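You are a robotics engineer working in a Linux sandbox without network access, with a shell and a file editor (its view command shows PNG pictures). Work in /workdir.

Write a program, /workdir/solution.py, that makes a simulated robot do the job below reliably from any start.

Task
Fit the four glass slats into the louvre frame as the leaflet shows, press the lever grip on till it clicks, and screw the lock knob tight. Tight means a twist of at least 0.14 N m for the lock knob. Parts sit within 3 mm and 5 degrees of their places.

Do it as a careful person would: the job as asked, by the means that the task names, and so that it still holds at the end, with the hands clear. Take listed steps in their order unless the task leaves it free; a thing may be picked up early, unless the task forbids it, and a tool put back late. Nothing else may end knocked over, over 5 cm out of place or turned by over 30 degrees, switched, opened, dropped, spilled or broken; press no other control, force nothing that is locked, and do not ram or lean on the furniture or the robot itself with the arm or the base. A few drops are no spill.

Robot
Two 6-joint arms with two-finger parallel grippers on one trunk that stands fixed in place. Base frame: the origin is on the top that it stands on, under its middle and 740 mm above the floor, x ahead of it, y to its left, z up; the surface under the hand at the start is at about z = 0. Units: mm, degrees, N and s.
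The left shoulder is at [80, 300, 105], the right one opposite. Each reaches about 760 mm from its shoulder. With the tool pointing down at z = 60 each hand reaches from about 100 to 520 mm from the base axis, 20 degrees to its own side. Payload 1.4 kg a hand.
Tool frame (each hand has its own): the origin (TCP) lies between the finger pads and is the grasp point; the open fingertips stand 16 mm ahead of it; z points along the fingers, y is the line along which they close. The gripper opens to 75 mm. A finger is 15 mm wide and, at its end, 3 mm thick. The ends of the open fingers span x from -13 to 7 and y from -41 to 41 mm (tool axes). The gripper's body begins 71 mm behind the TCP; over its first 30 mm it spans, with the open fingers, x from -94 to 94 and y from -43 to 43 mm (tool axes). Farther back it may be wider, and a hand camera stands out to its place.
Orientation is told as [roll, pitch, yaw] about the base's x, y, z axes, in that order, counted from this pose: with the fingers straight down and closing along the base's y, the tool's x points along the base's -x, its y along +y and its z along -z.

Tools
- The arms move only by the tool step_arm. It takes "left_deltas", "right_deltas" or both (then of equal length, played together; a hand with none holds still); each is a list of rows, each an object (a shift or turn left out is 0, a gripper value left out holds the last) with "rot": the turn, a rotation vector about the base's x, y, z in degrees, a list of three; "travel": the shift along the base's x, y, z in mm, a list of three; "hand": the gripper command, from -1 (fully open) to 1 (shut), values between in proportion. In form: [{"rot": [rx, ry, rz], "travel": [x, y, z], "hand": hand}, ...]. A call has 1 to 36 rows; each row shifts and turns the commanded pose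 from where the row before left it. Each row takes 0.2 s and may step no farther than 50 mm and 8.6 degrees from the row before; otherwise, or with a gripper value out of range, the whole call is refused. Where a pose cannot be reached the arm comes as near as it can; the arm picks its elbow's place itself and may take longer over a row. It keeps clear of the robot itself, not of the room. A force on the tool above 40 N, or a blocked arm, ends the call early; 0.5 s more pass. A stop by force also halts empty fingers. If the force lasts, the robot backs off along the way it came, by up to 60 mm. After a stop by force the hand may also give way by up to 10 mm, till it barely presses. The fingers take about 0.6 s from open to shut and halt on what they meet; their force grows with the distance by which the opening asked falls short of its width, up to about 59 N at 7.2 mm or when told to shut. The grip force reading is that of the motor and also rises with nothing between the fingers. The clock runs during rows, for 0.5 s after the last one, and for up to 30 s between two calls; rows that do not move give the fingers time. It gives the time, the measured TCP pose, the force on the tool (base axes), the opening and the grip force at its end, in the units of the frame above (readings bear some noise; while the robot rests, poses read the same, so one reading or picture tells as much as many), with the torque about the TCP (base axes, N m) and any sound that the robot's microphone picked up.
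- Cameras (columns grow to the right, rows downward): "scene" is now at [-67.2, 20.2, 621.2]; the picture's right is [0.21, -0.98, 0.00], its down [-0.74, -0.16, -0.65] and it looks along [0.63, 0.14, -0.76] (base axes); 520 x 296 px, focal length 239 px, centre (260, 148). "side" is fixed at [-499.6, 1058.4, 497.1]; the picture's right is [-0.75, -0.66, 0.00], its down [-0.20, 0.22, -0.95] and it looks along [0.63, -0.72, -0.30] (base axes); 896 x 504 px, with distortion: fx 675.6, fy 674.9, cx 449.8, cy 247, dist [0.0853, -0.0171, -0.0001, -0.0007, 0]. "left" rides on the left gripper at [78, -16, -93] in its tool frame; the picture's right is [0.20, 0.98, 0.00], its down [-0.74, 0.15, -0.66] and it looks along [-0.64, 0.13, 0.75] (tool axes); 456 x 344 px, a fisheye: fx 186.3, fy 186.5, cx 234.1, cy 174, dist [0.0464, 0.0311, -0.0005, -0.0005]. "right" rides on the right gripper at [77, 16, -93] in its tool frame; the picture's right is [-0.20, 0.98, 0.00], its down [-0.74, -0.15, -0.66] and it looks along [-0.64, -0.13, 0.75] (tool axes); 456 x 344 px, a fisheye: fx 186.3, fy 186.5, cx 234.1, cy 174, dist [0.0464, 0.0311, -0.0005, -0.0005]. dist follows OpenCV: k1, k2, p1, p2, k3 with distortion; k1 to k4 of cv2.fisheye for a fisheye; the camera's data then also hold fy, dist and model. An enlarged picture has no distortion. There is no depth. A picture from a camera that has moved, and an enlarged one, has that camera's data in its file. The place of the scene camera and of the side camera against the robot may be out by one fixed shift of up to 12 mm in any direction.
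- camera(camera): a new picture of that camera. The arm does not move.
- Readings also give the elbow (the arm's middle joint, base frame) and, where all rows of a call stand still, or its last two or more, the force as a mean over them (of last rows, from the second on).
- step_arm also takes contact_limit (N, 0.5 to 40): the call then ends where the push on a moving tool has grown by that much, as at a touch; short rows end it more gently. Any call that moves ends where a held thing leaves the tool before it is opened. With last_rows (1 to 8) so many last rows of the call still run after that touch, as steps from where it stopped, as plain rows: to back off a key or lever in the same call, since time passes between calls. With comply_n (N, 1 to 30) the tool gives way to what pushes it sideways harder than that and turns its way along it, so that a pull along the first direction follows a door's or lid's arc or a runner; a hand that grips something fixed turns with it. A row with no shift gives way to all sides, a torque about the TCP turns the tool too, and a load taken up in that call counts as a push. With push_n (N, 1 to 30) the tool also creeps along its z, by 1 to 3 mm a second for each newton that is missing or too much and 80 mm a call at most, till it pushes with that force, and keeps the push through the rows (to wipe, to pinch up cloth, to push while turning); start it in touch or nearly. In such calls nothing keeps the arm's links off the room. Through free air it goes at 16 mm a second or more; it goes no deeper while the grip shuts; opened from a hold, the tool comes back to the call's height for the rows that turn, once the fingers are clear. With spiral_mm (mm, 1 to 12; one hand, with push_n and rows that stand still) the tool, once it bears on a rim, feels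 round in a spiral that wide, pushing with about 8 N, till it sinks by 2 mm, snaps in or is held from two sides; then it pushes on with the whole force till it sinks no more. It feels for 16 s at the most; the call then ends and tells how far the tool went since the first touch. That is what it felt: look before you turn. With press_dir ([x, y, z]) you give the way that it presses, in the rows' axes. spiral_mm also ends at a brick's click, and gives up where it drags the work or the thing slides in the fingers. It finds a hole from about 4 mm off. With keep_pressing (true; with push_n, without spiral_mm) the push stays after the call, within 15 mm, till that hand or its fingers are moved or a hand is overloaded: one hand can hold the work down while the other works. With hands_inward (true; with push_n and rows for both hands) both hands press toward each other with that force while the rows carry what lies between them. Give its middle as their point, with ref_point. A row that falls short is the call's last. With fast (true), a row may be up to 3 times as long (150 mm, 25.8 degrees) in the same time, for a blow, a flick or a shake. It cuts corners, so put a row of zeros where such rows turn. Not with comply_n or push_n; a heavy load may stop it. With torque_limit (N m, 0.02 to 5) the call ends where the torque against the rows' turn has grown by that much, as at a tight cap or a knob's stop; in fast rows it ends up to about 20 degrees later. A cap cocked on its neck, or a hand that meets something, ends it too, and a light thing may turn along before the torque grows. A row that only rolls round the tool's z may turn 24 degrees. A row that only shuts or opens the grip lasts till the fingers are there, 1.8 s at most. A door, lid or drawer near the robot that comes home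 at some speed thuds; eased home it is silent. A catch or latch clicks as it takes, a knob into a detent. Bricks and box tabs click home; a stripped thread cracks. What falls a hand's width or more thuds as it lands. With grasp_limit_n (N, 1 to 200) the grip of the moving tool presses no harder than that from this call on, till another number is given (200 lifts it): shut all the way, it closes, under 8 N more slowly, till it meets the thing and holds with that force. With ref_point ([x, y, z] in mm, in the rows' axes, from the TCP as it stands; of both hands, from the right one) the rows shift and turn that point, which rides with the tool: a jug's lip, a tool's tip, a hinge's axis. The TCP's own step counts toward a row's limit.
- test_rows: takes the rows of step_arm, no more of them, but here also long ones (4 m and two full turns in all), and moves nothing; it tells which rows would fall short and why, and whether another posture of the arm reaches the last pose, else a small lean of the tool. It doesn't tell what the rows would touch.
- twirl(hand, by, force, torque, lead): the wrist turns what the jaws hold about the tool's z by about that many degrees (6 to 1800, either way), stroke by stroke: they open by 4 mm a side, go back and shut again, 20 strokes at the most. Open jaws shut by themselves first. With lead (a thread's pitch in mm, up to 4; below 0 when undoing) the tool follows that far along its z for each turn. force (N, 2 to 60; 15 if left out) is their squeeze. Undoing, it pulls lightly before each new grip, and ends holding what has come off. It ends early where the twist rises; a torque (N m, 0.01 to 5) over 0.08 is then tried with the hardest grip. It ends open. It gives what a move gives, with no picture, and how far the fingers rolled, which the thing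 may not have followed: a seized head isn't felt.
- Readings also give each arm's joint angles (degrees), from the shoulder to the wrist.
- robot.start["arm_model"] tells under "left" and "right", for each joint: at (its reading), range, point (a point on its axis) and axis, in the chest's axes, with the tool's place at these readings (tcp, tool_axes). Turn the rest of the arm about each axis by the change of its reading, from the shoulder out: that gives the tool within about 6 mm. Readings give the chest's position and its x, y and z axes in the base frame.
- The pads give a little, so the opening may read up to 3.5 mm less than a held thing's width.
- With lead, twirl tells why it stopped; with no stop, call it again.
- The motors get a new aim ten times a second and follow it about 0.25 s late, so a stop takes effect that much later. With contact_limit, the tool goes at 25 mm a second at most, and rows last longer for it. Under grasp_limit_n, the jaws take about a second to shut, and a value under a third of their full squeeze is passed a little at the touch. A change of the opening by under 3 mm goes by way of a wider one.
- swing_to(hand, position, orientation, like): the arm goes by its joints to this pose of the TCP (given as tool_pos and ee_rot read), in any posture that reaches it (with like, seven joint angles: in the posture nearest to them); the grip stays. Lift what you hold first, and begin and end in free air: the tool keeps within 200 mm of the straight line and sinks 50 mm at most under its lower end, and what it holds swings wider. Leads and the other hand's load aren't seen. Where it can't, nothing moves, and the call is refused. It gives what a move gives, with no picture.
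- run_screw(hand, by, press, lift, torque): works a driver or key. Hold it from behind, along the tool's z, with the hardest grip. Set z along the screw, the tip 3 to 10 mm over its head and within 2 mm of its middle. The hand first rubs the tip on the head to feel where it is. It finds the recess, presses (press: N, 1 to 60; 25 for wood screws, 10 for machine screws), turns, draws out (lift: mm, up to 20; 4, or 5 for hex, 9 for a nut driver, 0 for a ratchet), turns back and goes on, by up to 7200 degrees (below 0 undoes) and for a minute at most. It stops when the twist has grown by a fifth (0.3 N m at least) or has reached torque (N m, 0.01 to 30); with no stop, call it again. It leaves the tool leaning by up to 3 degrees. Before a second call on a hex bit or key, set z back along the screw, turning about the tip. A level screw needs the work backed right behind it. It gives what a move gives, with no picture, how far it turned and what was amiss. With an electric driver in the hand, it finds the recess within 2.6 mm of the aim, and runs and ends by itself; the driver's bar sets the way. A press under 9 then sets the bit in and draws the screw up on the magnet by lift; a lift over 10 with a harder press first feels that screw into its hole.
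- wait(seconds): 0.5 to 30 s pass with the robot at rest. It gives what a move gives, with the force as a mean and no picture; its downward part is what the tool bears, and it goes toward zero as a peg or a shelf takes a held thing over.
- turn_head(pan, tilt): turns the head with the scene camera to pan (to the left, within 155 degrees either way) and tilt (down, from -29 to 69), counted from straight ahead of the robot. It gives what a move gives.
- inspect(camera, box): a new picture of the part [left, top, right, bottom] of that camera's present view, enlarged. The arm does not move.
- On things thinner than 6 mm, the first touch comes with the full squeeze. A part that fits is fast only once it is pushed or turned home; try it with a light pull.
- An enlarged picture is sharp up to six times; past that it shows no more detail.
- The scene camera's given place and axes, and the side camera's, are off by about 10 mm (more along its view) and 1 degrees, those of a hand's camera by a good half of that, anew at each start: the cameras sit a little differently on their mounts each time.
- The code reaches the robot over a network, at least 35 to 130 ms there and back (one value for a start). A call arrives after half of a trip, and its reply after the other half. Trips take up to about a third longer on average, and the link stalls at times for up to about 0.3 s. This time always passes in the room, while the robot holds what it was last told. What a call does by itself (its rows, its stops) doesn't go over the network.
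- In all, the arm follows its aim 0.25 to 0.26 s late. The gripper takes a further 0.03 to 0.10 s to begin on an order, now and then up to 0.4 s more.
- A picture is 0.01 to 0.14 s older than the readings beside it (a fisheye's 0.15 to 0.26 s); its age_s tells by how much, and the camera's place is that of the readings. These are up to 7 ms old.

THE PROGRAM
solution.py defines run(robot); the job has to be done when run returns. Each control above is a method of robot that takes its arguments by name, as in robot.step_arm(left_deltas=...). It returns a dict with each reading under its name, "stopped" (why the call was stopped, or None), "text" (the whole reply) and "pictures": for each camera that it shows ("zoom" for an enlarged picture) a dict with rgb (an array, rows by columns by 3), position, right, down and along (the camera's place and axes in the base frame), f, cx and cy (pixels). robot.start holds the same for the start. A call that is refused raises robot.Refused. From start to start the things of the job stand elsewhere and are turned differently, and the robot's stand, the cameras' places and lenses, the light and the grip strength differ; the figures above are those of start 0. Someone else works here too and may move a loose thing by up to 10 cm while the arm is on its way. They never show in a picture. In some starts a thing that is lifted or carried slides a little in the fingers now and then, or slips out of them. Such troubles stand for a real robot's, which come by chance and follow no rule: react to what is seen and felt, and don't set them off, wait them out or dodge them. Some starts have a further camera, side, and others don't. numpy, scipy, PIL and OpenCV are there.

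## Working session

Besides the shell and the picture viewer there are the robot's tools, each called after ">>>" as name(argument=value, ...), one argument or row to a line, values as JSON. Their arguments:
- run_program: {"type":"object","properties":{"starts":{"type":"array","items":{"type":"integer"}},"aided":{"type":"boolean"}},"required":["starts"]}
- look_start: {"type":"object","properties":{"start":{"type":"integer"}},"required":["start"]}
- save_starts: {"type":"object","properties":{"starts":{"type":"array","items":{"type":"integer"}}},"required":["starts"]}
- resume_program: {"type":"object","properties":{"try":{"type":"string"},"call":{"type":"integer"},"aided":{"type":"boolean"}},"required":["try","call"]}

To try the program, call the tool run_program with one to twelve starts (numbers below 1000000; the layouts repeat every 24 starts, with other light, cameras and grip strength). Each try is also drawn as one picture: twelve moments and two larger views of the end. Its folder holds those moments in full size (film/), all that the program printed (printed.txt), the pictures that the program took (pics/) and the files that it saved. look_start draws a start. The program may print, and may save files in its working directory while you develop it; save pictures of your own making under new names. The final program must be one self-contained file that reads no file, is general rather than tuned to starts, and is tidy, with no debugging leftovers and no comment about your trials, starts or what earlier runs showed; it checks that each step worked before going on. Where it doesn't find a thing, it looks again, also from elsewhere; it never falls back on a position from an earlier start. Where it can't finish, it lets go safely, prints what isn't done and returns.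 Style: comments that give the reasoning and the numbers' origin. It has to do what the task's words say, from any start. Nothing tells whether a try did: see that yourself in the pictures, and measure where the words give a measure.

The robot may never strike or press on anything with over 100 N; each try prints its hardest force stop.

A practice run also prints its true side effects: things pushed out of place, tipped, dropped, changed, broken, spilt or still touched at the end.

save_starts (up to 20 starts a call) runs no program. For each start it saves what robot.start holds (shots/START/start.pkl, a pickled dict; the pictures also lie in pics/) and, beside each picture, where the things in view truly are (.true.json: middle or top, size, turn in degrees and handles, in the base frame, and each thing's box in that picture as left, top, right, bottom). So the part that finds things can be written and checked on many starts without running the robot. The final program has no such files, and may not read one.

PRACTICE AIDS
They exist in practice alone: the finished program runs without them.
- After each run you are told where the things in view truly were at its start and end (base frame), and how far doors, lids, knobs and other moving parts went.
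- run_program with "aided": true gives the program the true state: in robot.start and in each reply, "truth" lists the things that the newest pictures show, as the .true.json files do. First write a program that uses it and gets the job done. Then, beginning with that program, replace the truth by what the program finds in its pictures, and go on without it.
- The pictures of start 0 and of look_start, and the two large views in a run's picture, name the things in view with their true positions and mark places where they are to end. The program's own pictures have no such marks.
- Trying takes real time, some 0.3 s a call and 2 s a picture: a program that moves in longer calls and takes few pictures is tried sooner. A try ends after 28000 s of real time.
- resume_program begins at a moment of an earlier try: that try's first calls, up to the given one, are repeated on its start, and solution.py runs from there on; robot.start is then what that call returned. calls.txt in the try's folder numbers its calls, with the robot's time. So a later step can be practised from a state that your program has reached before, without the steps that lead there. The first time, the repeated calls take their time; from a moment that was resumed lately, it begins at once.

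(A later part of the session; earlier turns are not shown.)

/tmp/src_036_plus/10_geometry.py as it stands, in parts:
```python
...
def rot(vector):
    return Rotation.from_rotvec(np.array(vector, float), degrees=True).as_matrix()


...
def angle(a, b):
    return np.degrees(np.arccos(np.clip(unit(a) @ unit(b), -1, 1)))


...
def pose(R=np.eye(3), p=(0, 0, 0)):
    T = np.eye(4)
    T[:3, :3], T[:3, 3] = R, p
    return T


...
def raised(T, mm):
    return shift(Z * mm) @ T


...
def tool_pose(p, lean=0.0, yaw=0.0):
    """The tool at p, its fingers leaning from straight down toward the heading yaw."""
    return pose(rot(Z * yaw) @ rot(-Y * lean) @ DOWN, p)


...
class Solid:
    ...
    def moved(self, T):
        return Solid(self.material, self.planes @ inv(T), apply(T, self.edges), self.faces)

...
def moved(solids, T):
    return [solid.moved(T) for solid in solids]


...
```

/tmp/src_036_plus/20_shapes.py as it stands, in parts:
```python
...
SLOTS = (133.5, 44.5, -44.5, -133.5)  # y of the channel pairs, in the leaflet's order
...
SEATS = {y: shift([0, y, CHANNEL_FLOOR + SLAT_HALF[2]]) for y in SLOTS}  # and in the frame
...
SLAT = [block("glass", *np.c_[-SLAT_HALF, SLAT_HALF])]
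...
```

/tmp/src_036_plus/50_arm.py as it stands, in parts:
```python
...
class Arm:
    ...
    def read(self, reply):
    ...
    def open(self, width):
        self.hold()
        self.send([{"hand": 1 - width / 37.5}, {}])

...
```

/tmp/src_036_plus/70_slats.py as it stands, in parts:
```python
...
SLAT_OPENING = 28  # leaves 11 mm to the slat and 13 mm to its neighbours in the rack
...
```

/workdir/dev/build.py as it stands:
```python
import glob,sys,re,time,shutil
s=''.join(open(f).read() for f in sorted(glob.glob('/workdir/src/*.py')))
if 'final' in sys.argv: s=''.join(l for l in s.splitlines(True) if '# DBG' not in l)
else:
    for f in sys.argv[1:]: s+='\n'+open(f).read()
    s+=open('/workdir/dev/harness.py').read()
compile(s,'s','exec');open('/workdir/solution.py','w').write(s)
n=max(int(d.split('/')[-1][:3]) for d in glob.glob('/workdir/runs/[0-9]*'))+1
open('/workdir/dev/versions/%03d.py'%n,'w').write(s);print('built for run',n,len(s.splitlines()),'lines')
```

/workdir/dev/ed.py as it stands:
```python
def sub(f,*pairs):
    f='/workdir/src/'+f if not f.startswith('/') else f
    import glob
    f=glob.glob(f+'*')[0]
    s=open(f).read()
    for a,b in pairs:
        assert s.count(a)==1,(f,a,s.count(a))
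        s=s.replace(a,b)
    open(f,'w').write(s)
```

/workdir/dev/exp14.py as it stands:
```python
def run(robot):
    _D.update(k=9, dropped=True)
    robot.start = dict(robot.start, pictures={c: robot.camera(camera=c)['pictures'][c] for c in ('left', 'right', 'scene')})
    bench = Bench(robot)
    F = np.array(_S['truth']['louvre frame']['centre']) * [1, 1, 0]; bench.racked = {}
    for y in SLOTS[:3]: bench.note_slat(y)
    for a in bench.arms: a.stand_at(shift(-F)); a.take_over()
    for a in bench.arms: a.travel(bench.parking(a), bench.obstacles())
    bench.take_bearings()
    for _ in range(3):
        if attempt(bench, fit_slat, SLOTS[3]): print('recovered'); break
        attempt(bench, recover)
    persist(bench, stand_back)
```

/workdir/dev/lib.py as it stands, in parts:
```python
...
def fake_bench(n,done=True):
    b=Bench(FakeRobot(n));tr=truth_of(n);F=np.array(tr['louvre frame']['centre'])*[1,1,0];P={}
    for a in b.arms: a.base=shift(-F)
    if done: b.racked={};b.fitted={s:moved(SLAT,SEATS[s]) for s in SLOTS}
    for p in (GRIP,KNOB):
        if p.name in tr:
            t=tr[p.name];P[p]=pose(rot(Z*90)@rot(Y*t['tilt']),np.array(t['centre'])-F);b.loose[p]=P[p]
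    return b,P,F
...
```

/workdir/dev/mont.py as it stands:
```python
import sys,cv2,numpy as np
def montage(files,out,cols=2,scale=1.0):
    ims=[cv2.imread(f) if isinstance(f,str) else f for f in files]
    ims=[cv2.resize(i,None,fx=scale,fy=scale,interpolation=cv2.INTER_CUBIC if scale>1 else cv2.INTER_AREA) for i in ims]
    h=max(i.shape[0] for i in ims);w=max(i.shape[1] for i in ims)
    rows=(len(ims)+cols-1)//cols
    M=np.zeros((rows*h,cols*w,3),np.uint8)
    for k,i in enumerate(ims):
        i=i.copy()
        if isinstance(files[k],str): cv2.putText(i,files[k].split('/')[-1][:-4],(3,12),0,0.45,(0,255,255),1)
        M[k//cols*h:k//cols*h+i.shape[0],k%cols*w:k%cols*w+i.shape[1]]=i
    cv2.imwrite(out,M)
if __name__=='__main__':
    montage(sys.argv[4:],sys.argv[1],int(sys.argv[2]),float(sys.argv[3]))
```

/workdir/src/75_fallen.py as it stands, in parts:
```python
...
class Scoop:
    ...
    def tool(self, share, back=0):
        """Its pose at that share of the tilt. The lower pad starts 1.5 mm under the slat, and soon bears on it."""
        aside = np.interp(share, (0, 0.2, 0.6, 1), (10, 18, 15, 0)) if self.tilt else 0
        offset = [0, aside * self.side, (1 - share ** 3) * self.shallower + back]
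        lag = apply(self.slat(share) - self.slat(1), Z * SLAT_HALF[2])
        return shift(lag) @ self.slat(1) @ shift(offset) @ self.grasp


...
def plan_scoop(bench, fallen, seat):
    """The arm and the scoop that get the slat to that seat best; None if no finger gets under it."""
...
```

```bash
cd /workdir && cat src/70_slats.py src/90_run.py dev/harness.py
```

```text
# ---------------------------------------------------------------- slats

SLAT_OPENING = 28  # leaves 11 mm to the slat and 13 mm to its neighbours in the rack
LOWER_CORNERS = np.array([[-1, 0, -1], [1, 0, -1]]) * SLAT_HALF
ENTRY = CHANNEL_TOP - CHANNEL_FLOOR  # how far a slat goes down in its channels
BITES = (26, 18)  # the TCP goes this far under the slat's top edge; the deeper hold is the safer
HOVER = 45  # a hand this far over its grasp is clear of the thing


def over_edge(slat, tool):
    """How far the tool has to rise for its fingertips to clear the slat's top edge by 12 mm."""
    return slat[2, 3] + SLAT_HALF[2] + 16 + 12 - tool[2, 3]


def awkwardness(x, lean):
    """The best grasp leans by 25 degrees, and lies just so far off the middle that the camera sees the near end."""
    return abs(x + 16 + 0.5 * lean) + 0.7 * abs(lean - 25)


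def plan_slat(bench, name, places):
    """The arm and the grasp (the tool in the slat's axes) that serve all these places of a slat.

    More lean brings the wrist nearer, and is used to keep the elbow bent: a stretched arm is less exact.
    """
    plans = []
    for arm in bench.arms:
        choices = np.array(list(itertools.product(range(-60, -19, 10), range(15, 66, 5), (0, 180), BITES)))
        grasps = np.array([turn(Z * yaw) @ tool_pose([x, 0, SLAT_HALF[2] - bite], lean)
                           for x, lean, yaw, bite in choices])
        q = np.array([arm.joints_for(place @ grasps) for place in places])
        stretch = np.maximum(60 - (q[..., 2].min(0) - arm.chain.low[2]), 0)
        x, lean, _, bite = choices.T
        cramp = np.maximum(9 - arm.leeway(q[-1]), 0)  # a slat that has slid in the fingers needs more room
        costs = awkwardness(x, lean) + 0.04 * stretch ** 2 + 0.5 * cramp ** 2 - 0.4 * bite
        usable = arm.leeway(q).min(0) > 0
        plans += [(cost, arm, grasp) for cost, grasp in zip(costs[usable], grasps[usable])]
    for _, arm, grasp in sorted(plans, key=lambda plan: plan[0]):
        hull, poses = arm.hull(SLAT_OPENING), np.array(places) @ grasp
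        if min(*clearance(hull, grasp, SLAT), *clearance(hull, poses, bench.obstacles(name))) > 3.5:
            log("plan", arm.side, grasp[0, 3], angle(grasp[:3, 2], -Z), arm.joints_for(np.array(places) @ grasp)[:, 2], arm.spare(np.array(places) @ grasp), 50 - grasp[2, 3])  # DBG
            return arm, grasp
    raise Trouble("no arm reaches both the slat and its channels")


def share_of_glass(view, T, others):
    """How much of what would be seen of a slat at T is green."""
    points = apply(T, np.mgrid[-0.9:0.9:13j, 0:1, -0.9:0.9:9j].reshape(3, -1).T * SLAT_HALF)
    eye, pixels = view.at[:3, 3], view.pixels(points)
    free = view.shows(pixels) & (first_hit(others, eye, unit(points - eye))[1] > norm(points - eye, axis=1))
    columns, rows = pixels[free].round().astype(int).T
    return (tint(view.rgb[rows, columns])[:, 0] < 0.1).sum() / max(free.sum(), 5)


def see_slat(view, others, guess, pivot, tries):
    """The pose of a slat near the guess, or None.

    It is taken to shift and turn with the pose pivot. tries: pairs of a nudge of that to start from and a prior.
    """
    body, best, found = moved(SLAT, inv(pivot) @ guess), 0.55, None
    for step, prior in tries:
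        fit = Fit([view], body, nudge(pivot, step), prior, others, 3)
        T = fit.T @ inv(pivot) @ guess
        log("slat", step_between(guess, T), fit.support, fit.count, share_of_glass(view, T, others), T[:3, 3], true_of("glass slat", T[:3, 3]))  # DBG
        if fit.support > best and fit.count > 30 and share_of_glass(view, T, others) > 0.6:
            best, found = fit.support + 0.04, T  # a later, wilder try has to be clearly better
        if best > 0.9:
            break
    return found


def see_standing_slat(bench, arm, place, name):
    """A slat in a groove or in channels. It has 2 mm of play along them, and may lean by 4 degrees."""
    tries = [(np.r_[0, 0, up, lean, 0, 0], spread((2, 0.7, 1.5 + up / 2), (1.5, 0.3 + up / 10, 0.4)))
             for up, lean in ((0, 0), (0, 3), (0, -3), (10, 0), (30, 0))]
    view = bench.look(arm)
    return see_slat(view, bench.scenery(arm, name), place, raised(place, -SLAT_HALF[2]), tries)


def see_held_slat(bench, arm):
    """Look at the frame and at the slat in the fingers, and note how it is held."""
    if arm.width < 1:
        raise Trouble("the slat has left the fingers")
    view = bench.look(arm)
    # The pads keep it in their plane, but within that it may have slid down and swung.
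    down = -arm.tool[2, :3] * [1, 0, 1]
    tries = [(np.zeros(6), spread((2, 0.4, 2), (0.7, 1.5, 0.6)))]
    tries += [(np.r_[down * slide, 0, swing, 0], spread((6, 0.5, 6), (1, 5, 1)))
              for slide, swing in ((0, 0), (8, 0), (-6, 0), (18, 0), (6, 12), (6, -12), (6, 28), (6, -28))]
    slat = see_slat(view, bench.scenery(arm), arm.tool @ arm.held, arm.tool, tries)
    if slat is None:
        raise Trouble("the slat is not seen in the fingers")
    arm.held = inv(arm.tool) @ slat


def pinch_slat(arm, slat):
    arm.shut()
    log("width", arm.width, arm.reply[arm.side + "_grip_force"])  # DBG
    if not 1 < arm.width < 8:
        raise Trouble("the fingers have not shut on the slat")
    arm.hold(SLAT, inv(arm.tool) @ slat, SLAT_WEIGHT)


def grasp_slat(bench, name, places):
    """Take hold of the slat that stands at the first of the places; gives the arm, or None if no slat is there."""
    arm, grasp = plan_slat(bench, name, places)
    while not arm.calibrated:
        bench.ready(arm)
        arm, grasp = plan_slat(bench, name, places)
    bench.ready(arm)
    arm.open(SLAT_OPENING)
    hover = over_edge(np.eye(4), grasp)
    arm.travel(raised(places[0] @ grasp, hover + 6), bench.obstacles())
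    arm.settle(raised(places[0] @ grasp, hover), within=3)
    slat = see_standing_slat(bench, arm, places[0], name)
    if slat is None:
        return None
    slat = raised(shift(apply(slat, -Z * SLAT_HALF[2])), SLAT_HALF[2])  # the closing fingers set it upright
    arm.settle(raised(slat @ grasp, hover), within=3)
    arm.settle(slat @ grasp, within=1.5)
    pinch_slat(arm, slat)
    return arm


def ease_down(arm, force):
    """Bear down, and give way to all other sides, till the tool sinks no more."""
    for _ in range(12):
        before = arm.tool[2, 3]
        arm.bear(force=-Z * force)
        if before - arm.tool[2, 3] < 1.5:
            return


def set_in(bench, arm, place, depth):
    """Carry the slat over channels or a groove of that depth, line it up and lower it to their floor."""
    arm.travel(raised(place, depth + 20) @ inv(arm.held), bench.obstacles())
    # If it meets the rim although it looks lined up, the look errs: then it is tried a little aside.
    for aside in ((0, 0), (0, 0), (2.5, 0), (-2.5, 0), (0, 1.5), (0, -1.5), (0, 3), (0, -3)):
        target = shift([*aside, 0]) @ place
        for height in (12, 7, 7, 7, 7):
            above = raised(target, depth + height)
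            arm.settle(above @ inv(arm.held), within=0.9 if height == 7 else 3)
            see_held_slat(bench, arm)
            off = apply(arm.tool @ arm.held, LOWER_CORNERS) - apply(above, LOWER_CORNERS)
            log("off", *off)  # DBG
            if height == 7 and abs(off[:, :2]).max() < 1.2 and np.ptp(off[:, 2]) < 3:
                break
        for height in [*np.arange(depth - 10, 8, -19), 0]:
            if arm.creep(raised(target, height) @ inv(arm.held), dwell=3)[2] > 6:
                break
        ease_down(arm, 5)
        if (arm.tool @ arm.held)[2, 3] > place[2, 3] + 6:
            with contextlib.suppress(Trouble):  # deep in the frame, its rail may hide the slat
                see_held_slat(bench, arm)  # it may be down all the same, having slid in the fingers
        if apply(inv(place) @ arm.tool @ arm.held, LOWER_CORNERS)[:, 2].max() + SLAT_HALF[2] < depth / 2:
            return
        arm.creep(raised(target, depth + 12) @ inv(arm.held), pace=4, dwell=0)
    raise Trouble("the slat does not go in")


def release(arm, width, height):
    """Take the strain out of the arm, open and rise."""
    arm.hold()
    with contextlib.suppress(Trouble):
        arm.bear()
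    arm.open(width)
    arm.rise(height)


def leave_slat(arm, place):
    release(arm, SLAT_OPENING, over_edge(place, arm.tool) + 6)


def put_back_slat(bench, arm):
    set_in(bench, arm, bench.source, RACK_TOP - BOARD_TOP)
    leave_slat(arm, bench.source)
    bench.note_slat(bench.source[1, 3])


def take_slat(bench, slot):
    """Lift the nearest slat out of the rack, with the arm that can take it to that slot."""
    while bench.racked:
        groove, seat = max(bench.racked), SEATS[slot]
        bench.source = GROOVES[groove]
        places = [bench.source, raised(bench.source, 46), raised(seat, ENTRY + 20), seat]
        arm = grasp_slat(bench, groove, places) or grasp_slat(bench, groove, places)
        del bench.racked[groove]
        if arm is not None:
            arm.creep(raised(arm.goal, 40), pace=4, dwell=0)
            return see_held_slat(bench, arm)
    raise Trouble("no slat is in the rack, or lies where it can be picked up")


def fit_slat(bench, slot):
    seat = SEATS[slot]
    if not bench.holding and len(bench.racked) + len(bench.fitted) < len(SLOTS):
        take_fallen(bench, slot)  # if there's no getting at it, the others go first, which makes room
    if slot not in bench.fitted:
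        if not bench.holding:
            take_slat(bench, slot)
        set_in(bench, bench.busy, seat, ENTRY)
        bench.note_slat(slot)
        leave_slat(bench.busy, seat)
    for force in (8, 12, 16):
        slat = see_standing_slat(bench, bench.busy, seat, slot) if bench.busy else None
        if slat is not None and slat[2, 3] - seat[2, 3] < 3:
            return
        arm = grasp_slat(bench, slot, [seat if slat is None else slat, seat])
        if arm is None:
            del bench.fitted[slot]
            raise Trouble("the slat is not seen in its channels")
        ease_down(arm, force)
        leave_slat(arm, arm.tool @ arm.held)
    raise Trouble("the slat sticks in its channels")


# ---------------------------------------------------------------- the job

def recover(bench):
    """After trouble, get the busy hand empty and clear of the work."""
    arm = bench.busy
    if arm is None:
        return
    part = next((part for part in (GRIP, KNOB) if arm.body is part.body), None)
    if arm.body and arm.width > 1:
        return set_down(bench, arm, part, bench.source) if part else put_back_slat(bench, arm)
    last = arm.tool @ arm.held
    release(arm, np.clip(arm.width + 12, SLAT_OPENING, opening_for(KNOB)), HOVER)
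    # A part that has left the fingers may have dropped onto its post.
    if part and norm(last[:2, 3] - part.seat[:2, 3]) < 15:
        see_on_post(bench, arm, part, 5)
    elif part:
        look_for(bench, arm, part, bench.look(arm))


def attempt(bench, step, *details):
    """Tells whether the step worked."""
    try:
        step(bench, *details)
        return True
    except (Trouble, ValueError, cv2.error) as trouble:  # a useless picture may also upset the numerics
        print("Trouble:", trouble)
        log("TROUBLE", step.__name__, repr(trouble))  # DBG
        return False


def persist(bench, step, *details):
    """Try a step up to six times; tells whether it worked."""
    for count in range(1, 7):
        if attempt(bench, step, *details):
            return True
        clear = attempt(bench, recover) or attempt(bench, recover)
        if clear and count in (2, 4):
            attempt(bench, Bench.take_bearings)  # the frame itself may have been moved
    return False


def stand_back(bench):
    """Park with an empty hand. What can't be put back is lowered till something bears it."""
    if bench.holding:
        ease_down(bench.busy, 4)
        release(bench.busy, bench.busy.width + 20, HOVER)
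    bench.park()


def run(robot):
    bench = Bench(robot)
    steps = [(f"slat {number}", fit_slat, slot) for number, slot in enumerate(SLOTS, 1)]
    steps += [("the lever grip", fit_grip), ("the lock knob", fit_knob)]
    if persist(bench, Bench.begin):
        while steps and persist(bench, *steps[0][1:]):
            steps.pop(0)
    persist(bench, stand_back)
    print("Not done: " + ", ".join(step[0] for step in steps) if steps else "The louvre is assembled.")


# ======== development harness
import pickle, os, traceback, time as _time
np.set_printoptions(precision=2, suppress=True, linewidth=250)
_S = {'n': 0, 't': 0, 'fit': 0, 'lines': [], 'rec': [], 'truth': {}, 'dir': '.', 'echo': False}
def log(*a):
    s = '%d %.0fs f%d ' % (_S['n'], _S['t'], _S['fit']) + ' '.join('%.2f' % x if isinstance(x, (float, np.floating)) else str(np.array(x)) if isinstance(x, list) else str(x) for x in a)
    _S['lines'].append(s)
    if _S['echo']: print(s)
def true_of(name, near=None):
    t = _S['truth']
    if near is not None:
        L = [np.array(x['centre']) - np.array(t['louvre frame']['centre']) * [1, 1, 0] for x in _S.get('all', []) if x['name'] == name and 'louvre frame' in t]
        return 'ERR %s' % (near - min(L, key=lambda p: norm(p - near))).round(1) if L else ''
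    if name not in t or 'louvre frame' not in t: return ''
    return 'TRUE %s tilt %s yaw %s' % (np.array(t[name]['centre']) - np.array(t['louvre frame']['centre']) * [1, 1, 0], t[name].get('tilt'), t[name].get('yaw'))
_fit = Fit.__init__
def _overlay(self, *a, **k):
    _fit(self, *a, **k); _S['fit'] += 1
    if not _S.get('draw'): return
    lo, hi = _S['draw']
    if not lo <= _S['fit'] <= hi: return
    for n, view in enumerate(self.views):
        sc = 1.5
        im = cv2.resize(np.ascontiguousarray(view.rgb[..., ::-1]).astype(np.uint8), None, fx=sc, fy=sc, interpolation=cv2.INTER_CUBIC)
        o = Outline(view, self.body, self.T, self.others, 5)
        if len(o.points):
            off, lk = o.nearest_edges(2)
            for p, ok in zip(o.pixels, (abs(off) < 1.2) & (lk > .15)):
                cv2.circle(im, tuple(np.round(((p + .5) * sc - .5) * 16).astype(int)), 14, (255, 255, 0) if ok else (255, 0, 255), -1, cv2.LINE_AA, 4)
        cv2.putText(im, 'call %d sup %.2f' % (_S['n'], self.support), (120, 14), 0, .5, (0, 255, 255), 1)
        cv2.imwrite('%s/f%03d%s.png' % (_S['dir'], _S['fit'], 'bcd'[n - 1] if n else ''), im)
Fit.__init__ = _overlay
class _Rec:
    def __init__(s, r):
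        s._r = r; s.start = r.start; s.Refused = r.Refused; s._keep('start', {}, r.start)
    def _keep(s, name, k, r):
        d = dict(r)
        d['pictures'] = {c: {**p, 'rgb': cv2.imencode('.png', np.asarray(p['rgb'], np.uint8))[1]} for c, p in (r.get('pictures') or {}).items()}
        _S['rec'].append((name, k, d))
    def __getattr__(s, name):
        def call(**k):
            r = getattr(s._r, name)(**k); _S['n'] += 1; _S['t'] = r.get('time', _S['t'])
            if not _S['echo']: s._keep(name, k, r)
            _S['all'] = r.get('truth') or []
            for t in r.get('truth') or []: _S['truth'][t['name']] = t
            odd = [l for l in r['text'].split('\n') if not l.startswith(('time', 'left_', 'right_', 'chest', 'head pan', 'left joints', 'right joints'))]
            if odd and name not in ('camera', 'inspect'): log('TEXT', name, ' | '.join(odd))
            return r
        return call
_run = run
def run(robot):
    try:
        _run(_Rec(robot))
    except Exception:
        log(traceback.format_exc()); print('EXC at call', _S['n'], traceback.format_exc()[-250:])
    finally:
        if not _S['echo']:
            open('log.txt', 'w').write('\n'.join(_S['lines']) + '\n'); pickle.dump(_S['rec'], open('rec.pkl', 'wb'))
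```

```bash
cd /workdir && cat > /tmp/e.py <<'EOF'
import sys; sys.path.insert(0,'dev')
from ed import sub
sub('75',
('''def feel_along(bench, arm, opening, path):
    """Go through tool poses, of which the first two are in free air. If the hand is held up, it goes back."""''',
'''def feel_along(bench, arm, opening, path, lag):
    """Go through tool poses, the first two in free air. If the hand is held back by more than lag, it goes back."""'''),
('''> 12:  # a slat's weight holds the soft wrist back by less''','''> lag:'''),
('''    feel_along(bench, arm, SLAT_OPENING, approach + [scoop.tool(share) for share in np.linspace(0, 1, 6)])
''','''    path = approach + [scoop.tool(share) for share in np.linspace(0, 1, 6)]
    feel_along(bench, arm, SLAT_OPENING, path, lag=12)  # tilting a slat holds the soft wrist back by less
'''),
('''        # At the end, the slat's middle is still 20 mm from the ends of the bars.
        path = [tool_pose([x, bar, fallen[2, 3]], lean) for x in np.linspace(far, 21, 10)]
        path = [raised(path[0], 60), *path, raised(path[-2], 20)]''',
'''        # Its drag holds the hand back by 13 mm. So its middle ends 20 mm short of the ends of the bars.
        path = [tool_pose([x, bar, fallen[2, 3]], lean) for x in (*np.linspace(far, 8, 10), 30)]
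        path = [raised(path[0], 60), *path, raised(path[-1], 20)]'''),
('''feel_along(bench, arm, opening, path)
            return True''','''feel_along(bench, arm, opening, path, lag=35)
            return True'''))
EOF
python3 /tmp/e.py && python3 dev/build.py dev/drop.py dev/exp14.py
```

```text
built for run 48 2067 lines
```

>>> resume_program(
  try="043_start205",
  call=137,
  aided=true,
)

```text
start 205: the program ran to its end; ended at 563 s after 97 calls; force stops 0; side effects: none; picture: runs/048_start205/film.png
truly, at the start (base frame, mm): glass slat middle [365.0, -110.0, 62.0], turned -90.0 degrees; glass slat middle [365.0, -153.0, 62.0], turned -90.0 degrees; glass slat middle [365.0, -196.0, 62.0], turned -90.0 degrees; glass slat middle [365.0, -239.0, 62.0], turned -90.0 degrees; lever grip middle [375.0, 431.0, 32.0], turned 16.0 degrees; lock knob middle [427.0, 468.0, 9.0], turned 74.0 degrees; press barrel middle [275.0, 500.0, -200.0], turned 0.0 degrees; press lid middle [165.0, 510.0, -229.0], turned 0.0 degrees; louvre frame middle [365.0, 140.0, 68.0], turned -90.0 degrees; louvre work board middle [385.0, 90.0, 17.0], turned -90.0 degrees; press stand middle [425.0, 460.0, -215.0], turned 0.0 degrees; tambi press work board middle [425.0, 470.0, -235.0], turned 0.0 degrees
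truly, at the end (base frame, mm): glass slat middle [364.0, 273.0, 72.0], turned -90.0 degrees; glass slat middle [365.0, 185.0, 72.0], turned -90.0 degrees; glass slat middle [364.0, 95.0, 72.0], turned -90.0 degrees; glass slat middle [294.0, -100.0, 47.0], turned -90.0 degrees; lever grip middle [375.0, 431.0, 32.0], turned 16.0 degrees; lock knob middle [427.0, 468.0, 9.0], turned 74.0 degrees; press barrel middle [275.0, 500.0, -200.0], turned 0.0 degrees; press lid middle [165.0, 510.0, -229.0], turned 0.0 degrees
Trouble: the right arm has no clear way
Trouble: the right arm has no clear way
Trouble: no slat is in the rack, or lies where it can be picked up
```

>>> resume_program(
  try="036_start181",
  call=146,
  aided=true,
)

```text
start 181: the program ran to its end; ended at 584 s after 99 calls; force stops 0; side effects: none; picture: runs/049_start181/film.png
truly, at the start (base frame, mm): glass slat middle [365.0, -110.0, 62.0], turned -90.0 degrees; glass slat middle [365.0, -153.0, 62.0], turned -90.0 degrees; glass slat middle [365.0, -196.0, 62.0], turned -90.0 degrees; glass slat middle [365.0, -239.0, 62.0], turned -90.0 degrees; lever grip middle [375.0, 431.0, 32.0], turned 16.0 degrees; lock knob middle [427.0, 468.0, 9.0], turned 74.0 degrees; stove work board middle [425.0, -290.0, -239.0], turned 0.0 degrees; louvre frame middle [365.0, 140.0, 68.0], turned -90.0 degrees; louvre work board middle [385.0, 90.0, 17.0], turned -90.0 degrees
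truly, at the end (base frame, mm): glass slat middle [364.0, 273.0, 72.0], turned -90.0 degrees; glass slat middle [366.0, 185.0, 72.0], turned -90.0 degrees; glass slat middle [366.0, 96.0, 72.0], turned -90.0 degrees; glass slat middle [304.0, -140.0, 37.0], turned 122.0 degrees; lever grip middle [375.0, 431.0, 32.0], turned 16.0 degrees; lock knob middle [427.0, 468.0, 9.0], turned 74.0 degrees
Trouble: no slat is in the rack, or lies where it can be picked up
Trouble: no slat is in the rack, or lies where it can be picked up
Trouble: the fingers have not shut on the slat
```

```bash
cd /workdir && cat dev/g; dev/g 048_start205 'fallen\|scoop\|TROUBLE' 80 220; echo; dev/g 049_start181 'fallen\|scoop\|TROUBLE' 80 220
```

```text
#!/bin/bash
# g RUN_start pattern [head] [width]
grep -h "$2" /workdir/runs/$1/log.txt | sed 's/  */ /g; s/\(\.[0-9]\)[0-9]*\([] ]\)/\1\2/g; s/\[ /[/g; s/ [0-9]*s f[0-9]*//' | head -${3:-30} | cut -c1-${4:-140}
30 fallen -250 1625.1 [24.5 -240.9 48.8] [24.9 -240.4 48.2] [0. -0.5 0.8] 0.9 199 ERR [-0.1 -0.4 1.2]
38 scooping [(array([25., -240., 47.]), 60, -90.0)]
39 scooping [(array([25., -240., 47.]), 60, -90.0)]
40 scooping [(array([23., -240., 47.]), 60, -90.0)]
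41 scooping [(array([11., -240., 47.]), 60, -90.0)]
42 scooping [(array([2., -240., 47.]), 60, -90.0)]
43 scooping [(array([-15., -240., 47.]), 60, -90.0)]
44 scooping [(array([-24., -240., 47.]), 60, -90.0)]
45 scooping [(array([-39., -240., 47.]), 60, -90.0)]
46 scooping [(array([-54., -240., 47.]), 60, -90.0)]
47 scooping [(array([-54., -240., 47.]), 60, -90.0)]
48 scooping [(array([-55., -240., 47.]), 60, -90.0)]
49 TROUBLE fit_slat Trouble('the right arm has no clear way')
61 fallen -250 1001.2 [-54.3 -241.2 49.2 ] [-54.1 -240.7 48.7] [-0.0 0.4 -0.8] 0.9 147 ERR [0.9 -0.8 1.7]
69 scooping [(array([-55., -240., 47.]), 60, -90.0)]
70 scooping [(array([-55., -240., 47.]), 60, -90.0)]
71 scooping [(array([-55., -240., 47.]), 60, -90.0)]
72 scooping [(array([-55., -240., 47.]), 60, -90.0)]
73 scooping [(array([-55., -240., 47.]), 60, -90.0)]
74 scooping [(array([-55., -240., 47.]), 60, -90.0)]
75 scooping [(array([-58., -240., 47.]), 60, -90.0)]
76 scooping [(array([-63., -240., 47.]), 60, -90.0)]
77 scooping [(array([-70., -240., 47.]), 60, -90.0)]
78 scooping [(array([-71., -240., 47.]), 59, -90.0)]
79 scooping [(array([-71., -240., 47.]), 60, -90.0)]
80 TROUBLE fit_slat Trouble('the right arm has no clear way')
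92 fallen -250 824.6 [-70.6 -240.5 47.7] [-69.8 -239.1 46.3] [-0.0 -0.4 0.8] 0.9 91 ERR [1.2 0.9 -0.7]
92 TROUBLE fit_slat Trouble('no slat is in the rack, or lies where it can be picked up')

30 fallen -250 1378.9 [14.3 -283.4 39.1] [16.3 -283.6 36.6] [0.0 0.0 1. ] 0.9 217 ERR [0.4 0.3 -0.4]
37 scooping [(array([16., -284., 37.]), 90, 160.0)]
38 scooping [(array([13., -283., 37.]), 90, 143.0)]
39 scooping [(array([7., -283., 37.]), 90, -176.0)]
40 scooping [(array([-1., -283., 37.]), 90, -93.0)]
41 scooping [(array([-12., -282., 37.]), 90, -78.0)]
42 scooping [(array([-22., -281., 37.]), 90, -66.0)]
43 scooping [(array([-32., -281., 37.]), 90, -55.0)]
44 scooping [(array([-45., -281., 37.]), 90, -59.0)]
45 scooping [(array([-58., -280., 37.]), 90, -36.0)]
46 scooping [(array([-58., -280., 37.]), 90, 83.0)]
47 scooping [(array([-63., -281., 37.]), 90, 154.0)]
56 fallen -250 641.2 [-62.2 -280.3 41.8] [-62.0 -280.6 39.6] [0.0 0.0 1. ] 0.9 141 ERR [1. 0.3 2.6]
56 TROUBLE fit_slat Trouble('no slat is in the rack, or lies where it can be picked up')
68 fallen -250 757.2 [-61.8 -280.5 44.3 ] [-61.8 -280.7 40.4] [0.0 0.0 1. ] 1.0 154 ERR [1.1 0.3 3.5]
68 TROUBLE fit_slat Trouble('no slat is in the rack, or lies where it can be picked up')
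80 fallen -250 773.5 [-60.8 -279.9 45.8] [-61.5 -280.6 42.0] [0.0 0.0 1. ] 1.0 157 ERR [1.4 0.4 5. ]
80 scoop right 50.0 18 [-55. 0. 38.] 35.00
87 scooping [(array([-63., -281., 37.]), 90, 145.0)]
88 scooping [(array([-62., -280., 37.]), 90, -132.0)]
89 scooping [(array([-61., -280., 37.]), 90, 122.0)]
90 scooping [(array([-61., -280., 37.]), 90, 122.0)]
91 scooping [(array([-61., -280., 37.]), 90, 122.0)]
92 scooping [(array([-61., -280., 37.]), 90, 122.0)]
93 scooping [(array([-61., -280., 37.]), 90, 122.0)]
94 TROUBLE fit_slat Trouble('the fingers have not shut on the slat')
```

View /workdir/runs/048_start205/film.png

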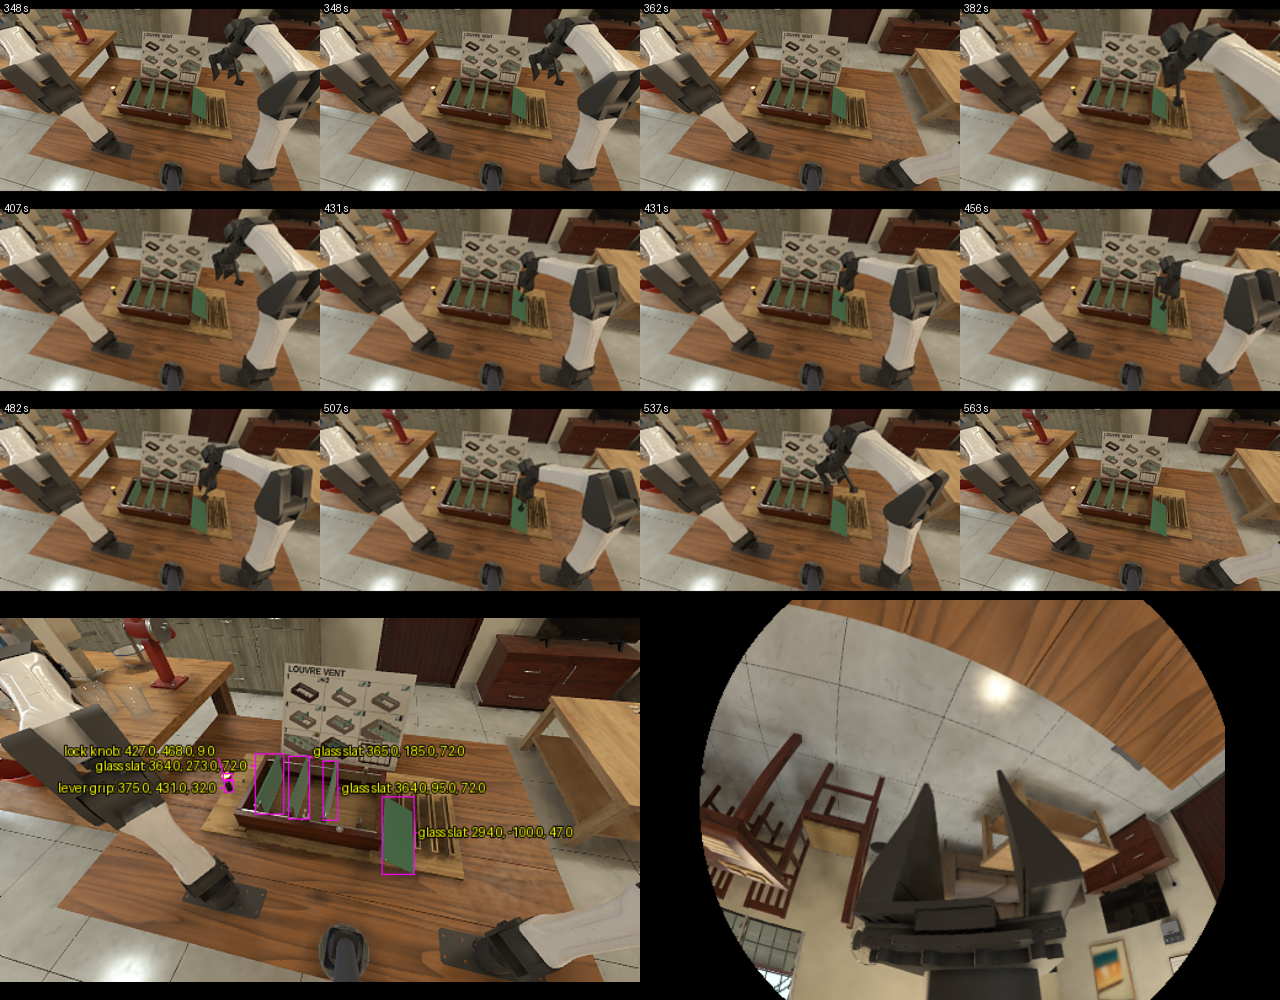

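```bash
cd /workdir && dev/g 048_start205 'creep' 16 220; echo; dev/g 049_start181 'creep' 16 220; cat dev/lib.py | head -60
```

```text
33 creep [142.0 -250. 108.2] [-0.3 0.3 1.1] [0.0 -0.2 0.1 -0.0 -0.0 0.2] [2.3 1.3 0.7]
37 creep [142.0 -250. 48.2] [-0.3 0.0 -2.0] [-0.0 0.0 0.4 -0.3 -0.0 0.1] [-1.7 -1.3 -0.9]
38 creep [127.1 -250. 48.2] [3.1 -0.6 -3.7] [-0.0 0.5 -0.0 -0.7 0.4 0.2] [-0.3 0.3 -1. ]
39 creep [112.2 -250. 48.2] [14.8 -0.8 0.9] [-0.5 0.4 -0.4 -2.7 1.0 0.2] [2.5 -0.7 -0.8]
40 creep [97.3 -250. 48.2] [25.0 -1.7 4.4 ] [-0.8 0.6 -1.1 -4.0 2.0 0.3] [5.3 -0.5 0.1]
41 creep [82.4 -250. 48.2] [25.5 -2.5 6.7] [-0.8 0.2 -1. -4.1 2.6 0.3] [4.3 -0.6 0. ]
42 creep [67.5 -250. 48.2] [30.5 -3.1 7.6] [-1.0 0.3 -1.0 -5.0 3.1 0.2] [3.9 -1.2 -0.4]
43 creep [52.6 -250. 48.2] [28.7 -3.4 7.9] [-1.0 0.0 -0.7 -4.8 3.2 0.2 ] [4.6 -1.8 -0.1]
44 creep [37.7 -250. 48.2] [33.4 -3.3 8.9] [-1.3 0.3 -1.2 -5.2 3.6 0.2] [7.3 -1. 0.6]
45 creep [22.8 -250. 48.2] [32.2 -3.8 10.1] [-1.2 0.0 -1.1 -4.8 3.9 0.2 ] [4.5 -1.9 2.3]
46 creep [8. -250. 48.2] [32.4 -4.1 10.0] [-1.2 -0.1 -0.7 -5.1 4.3 0.1] [4.3 -2. 1.3]
47 creep [30. -250. 48.2] [12.8 -3.6 9.5] [-0.3 -0.9 -0.4 -1.4 2.5 0.1] [1.6 -1.1 2.1]
48 creep [30. -250. 68.2] [8.7 -1.7 -0.2] [-0.1 0.2 -0.0 -1.6 1.7 0.0] [1.5 -1.3 -1.6]
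52 creep [42.3 -259.3 113.5] [1.1 0.7 -5.1 ] [-0.0 0.4 0.5 -0.9 -0.0 0. ] [0.1 0.7 -1.1]
64 creep [63.1 -250. 108.7] [0.0 0.0 1.0] [-0.0 -0.1 -0. -0.0 -0.0 0.0] [1. 0.7 0.2]
66 creep [63.1 -250. 48.7] [1.6 0.5 0.8] [0.0 0.2 -0.5 0.2 0.1 0.2] [1. 0.5 0.4]

33 creep [134.9 -293. 96.6] [0.1 0.2 3.2 ] [-0.0 -0.1 -0.4 0.3 -0.1 -0.0] [1.4 0.9 1.3]
35 creep [134.9 -293. 36.6] [1.0 0.7 0.8] [0.0 -0.0 -0.1 -0.1 -0.0 0.0] [0.2 0.6 0.5]
36 creep [134.9 -293. 36.6] [0.0 0.4 -0.7] [0.0 0.2 -0.1 0.1 0.0 0.2] [-0.5 -0.1 0.7]
37 creep [120.8 -293. 36.6] [-1.1 -0.2 -2.6 ] [0.0 0.2 0.1 -0.0 0.1 -0.0] [-2.5 -1.1 -0.9]
38 creep [106.7 -293. 36.6] [8.1 -0.6 -0.3] [-0.2 0.4 -0.3 -1.5 0.5 -0.2] [2.1 -0.5 -1.5]
39 creep [92.6 -293. 36.6] [13.3 -0.4 3.9] [-0.1 0.2 -0.8 -2.0 1.4 -0.3] [3. 0.4 0.2]
40 creep [78.5 -293. 36.6] [17.4 -0.3 7.0] [-0.2 -0.1 -0.7 -2.9 1.5 -0.3] [3.1 -0.1 0.9]
41 creep [64.4 -293. 36.6] [19.5 1.0 9.7] [-0.2 -0.3 -0.9 -3.1 1.6 -0.1] [2.1 -0.2 0.5]
42 creep [50.3 -293. 36.6] [23.2 1.4 10.4] [-0.4 -0. -1.5 -3.3 1.6 -0.2] [2.6 -0.2 2.3]
43 creep [36.2 -293. 36.6] [26.5 1.5 11.9] [-0.6 -0.1 -1.5 -4. 1.7 -0.3] [4.6 0.9 2.1]
44 creep [22.1 -293. 36.6] [26. 2.2 13.3] [-0.4 -0.4 -1.4 -3.8 2.1 -0.0] [3.6 0. 2.3]
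45 creep [8. -293. 36.6] [26.5 3.1 14.4] [-0.4 -0.6 -1.4 -4.0 2.1 -0.1 ] [2.8 1. 2.5]
46 creep [30. -293. 36.6] [10.1 2.8 7.3] [-0.0 -0.6 -0.4 -1.7 0.6 0.4] [2.5 1.9 1.7]
47 creep [30. -293. 56.6] [2.5 -0.7 -2.3 ] [-0.1 0.2 0.3 -0.9 0.4 0.1] [0.2 -1.2 -0.7]
59 creep [80.0 -302.9 203.8] [1.1 0.4 0.1] [-0.0 -0.6 1.0 -1.1 -0.0 0.1 ] [-1.3 -0.4 -0.9]
71 creep [82.2 -302.6 198.9] [-2.4 0.1 3.3] [0.1 -1.2 1.2 -0.6 0.1 0.2] [-2.6 -1.3 -2.3]
import glob,json,pickle,sys,time,os
os.environ.setdefault('OMP_NUM_THREADS','1');os.environ.setdefault('OPENBLAS_NUM_THREADS','1')
for _f in sorted(glob.glob('/workdir/src/[1-8]*.py')): exec(compile(open(_f).read(),_f,'exec'))
def log(*a): print(*a)
sys.path.insert(0,'/workdir/dev')
from mont import montage
np.set_printoptions(precision=2,suppress=True,linewidth=220)
def loadpic(f):
    d=json.load(open(f[:-4]+'.json')); d['rgb']=cv2.imread(f)[...,::-1].copy(); return d
def overlay(view,items,scale=2,text=''):
    im=cv2.resize(np.ascontiguousarray(view.rgb[...,::-1]).astype(np.uint8),None,fx=scale,fy=scale,interpolation=cv2.INTER_CUBIC)
    for body,T,others in items:
        o=Outline(view,body,T,list(others),4)
        if len(o.points)<1: continue
        off,lk=o.nearest_edges(2)
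        for p,ok in zip(o.pixels,(abs(off)<1.2)&(lk>.15)):
            cv2.circle(im,tuple(np.round(((p+.5)*scale-.5)*16).astype(int)),14,(255,255,0) if ok else (255,0,255),-1,cv2.LINE_AA,4)
    cv2.putText(im,text,(3,14),0,0.5,(0,255,255),1)
    return im
def rpy(a): return Rotation.from_euler('xyz',a,degrees=True).as_matrix()@DOWN
def mkview(d):
    v=View.__new__(View);v.__dict__.update(d);return v
def bgr(v): return np.ascontiguousarray(v.rgb[...,::-1]).astype(np.uint8)
def mksolids(L): return [Solid(**d) for d in L]
class FakeRobot:
    def __init__(s,n): s.start=pickle.load(open(f'/workdir/shots/{n}/start.pkl','rb'))
def truth_of(n):
    out={}
    for f in glob.glob(f'/workdir/shots/{n}/pics/*.true.json'):
        d=json.load(open(f))
        for t in (d if isinstance(d,list) else d.get('things',[])): out[t['name']]=t
    return out
def fake_bench(n,done=True):
    b=Bench(FakeRobot(n));tr=truth_of(n);F=np.array(tr['louvre frame']['centre'])*[1,1,0];P={}
    for a in b.arms: a.base=shift(-F)
    if done: b.racked={};b.fitted={s:moved(SLAT,SEATS[s]) for s in SLOTS}
    for p in (GRIP,KNOB):
        if p.name in tr:
            t=tr[p.name];P[p]=pose(rot(Z*90)@rot(Y*t['tilt']),np.array(t['centre'])-F);b.loose[p]=P[p]
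    return b,P,F
def true_of(*n): return ''
```

```bash
cd /workdir && ls shots | tr '\n' ' '; cat > /tmp/t.py <<'EOF'
exec(open('/workdir/dev/lib.py').read())
for n in (13,22,10,15):
    b,P,F=fake_bench(n)
    del b.fitted[SLOTS[3]]
    print(n,F)
    for name,y,z,tilt in (('wedged',-240,47,-60),('flat',-281,36.5,90),('flat',-300,36.5,90),('flat',-262,36.5,90)):
        out=[]
        for x in (-55,-65,-75,-85,-95):
            T=pose(rot(X*tilt),[x,y,z]); b.fallen=moved(SLAT,T)
            p=plan_scoop(b,T,SEATS[SLOTS[3]])
            out.append((x,None if p is None else (p[0].side,int(p[1].tilt),p[1].shallower,int(p[1].grasp[0,3]),round(angle(p[1].grasp[:3,2],-Z)))))
        print(' ',name,y,out)
EOF
time python3 /tmp/t.py
```

```text
0 1 10 11 12 13 14 15 16 17 18 19 2 20 21 22 23 24 25 3 4 5 6 7 8 9 13 [365. 140.   0.]
  wedged -240 [(-55, None), (-65, None), (-75, None), (-85, ('left', 10, 0, -55, 55)), (-95, ('left', 10, 0, -55, 45))]
  flat -281 [(-55, None), (-65, None), (-75, None), (-85, ('left', 30, 0, -55, 55)), (-95, ('left', 30, 0, -55, 55))]
  flat -300 [(-55, ('right', 50, 18, -15, 35)), (-65, ('right', 50, 18, -15, 35)), (-75, ('left', 30, 0, -55, 55)), (-85, ('left', 30, 0, -55, 55)), (-95, ('left', 30, 0, -45, 55))]
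  flat -262 [(-55, ('right', 50, 18, -15, 35)), (-65, None), (-75, None), (-85, ('left', 30, 0, -55, 55)), (-95, ('left', 30, 0, -55, 45))]
22 [365. 240.   0.]
  wedged -240 [(-55, None), (-65, None), (-75, None), (-85, ('left', 30, 0, -55, 55)), (-95, ('left', 30, 0, -55, 35))]
  flat -281 [(-55, None), (-65, None), (-75, None), (-85, ('left', 50, 18, -55, 45)), (-95, ('left', 50, 18, -55, 45))]
  flat -300 [(-55, None), (-65, ('left', 50, 18, -55, 55)), (-75, ('left', 50, 18, -55, 55)), (-85, ('left', 50, 18, -45, 55)), (-95, ('left', 50, 18, -45, 45))]
  flat -262 [(-55, None), (-65, None), (-75, None), (-85, ('left', 50, 18, -55, 45)), (-95, ('left', 50, 18, -55, 35))]
10 [365. 290.   0.]
  wedged -240 [(-55, None), (-65, None), (-75, None), (-85, ('left', 30, 0, -55, 35)), (-95, ('left', 30, 0, -55, 25))]
  flat -281 [(-55, None), (-65, None), (-75, None), (-85, None), (-95, None)]
  flat -300 [(-55, None), (-65, None), (-75, None), (-85, ('left', 50, 18, -55, 35)), (-95, ('left', 50, 18, -45, 35))]
  flat -262 [(-55, None), (-65, None), (-75, None), (-85, None), (-95, None)]
15 [365. 190.   0.]
  wedged -240 [(-55, None), (-65, None), (-75, None), (-85, ('left', 20, 0, -55, 55)), (-95, ('left', 20, 0, -55, 35))]
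  flat -281 [(-55, None), (-65, None), (-75, None), (-85, ('left', 40, 9, -55, 55)), (-95, ('left', 40, 9, -55, 55))]
  flat -300 [(-55, None), (-65, ('left', 50, 18, -55, 55)), (-75, ('left', 50, 18, -55, 55)), (-85, ('left', 40, 9, -55, 55)), (-95, ('left', 40, 9, -45, 55))]
  flat -262 [(-55, None), (-65, None), (-75, None), (-85, ('left', 50, 18, -55, 45)), (-95, ('left', 50, 18, -55, 45))]
real	4m2.849s
user	3m54.689s
sys	0m8.028s
```

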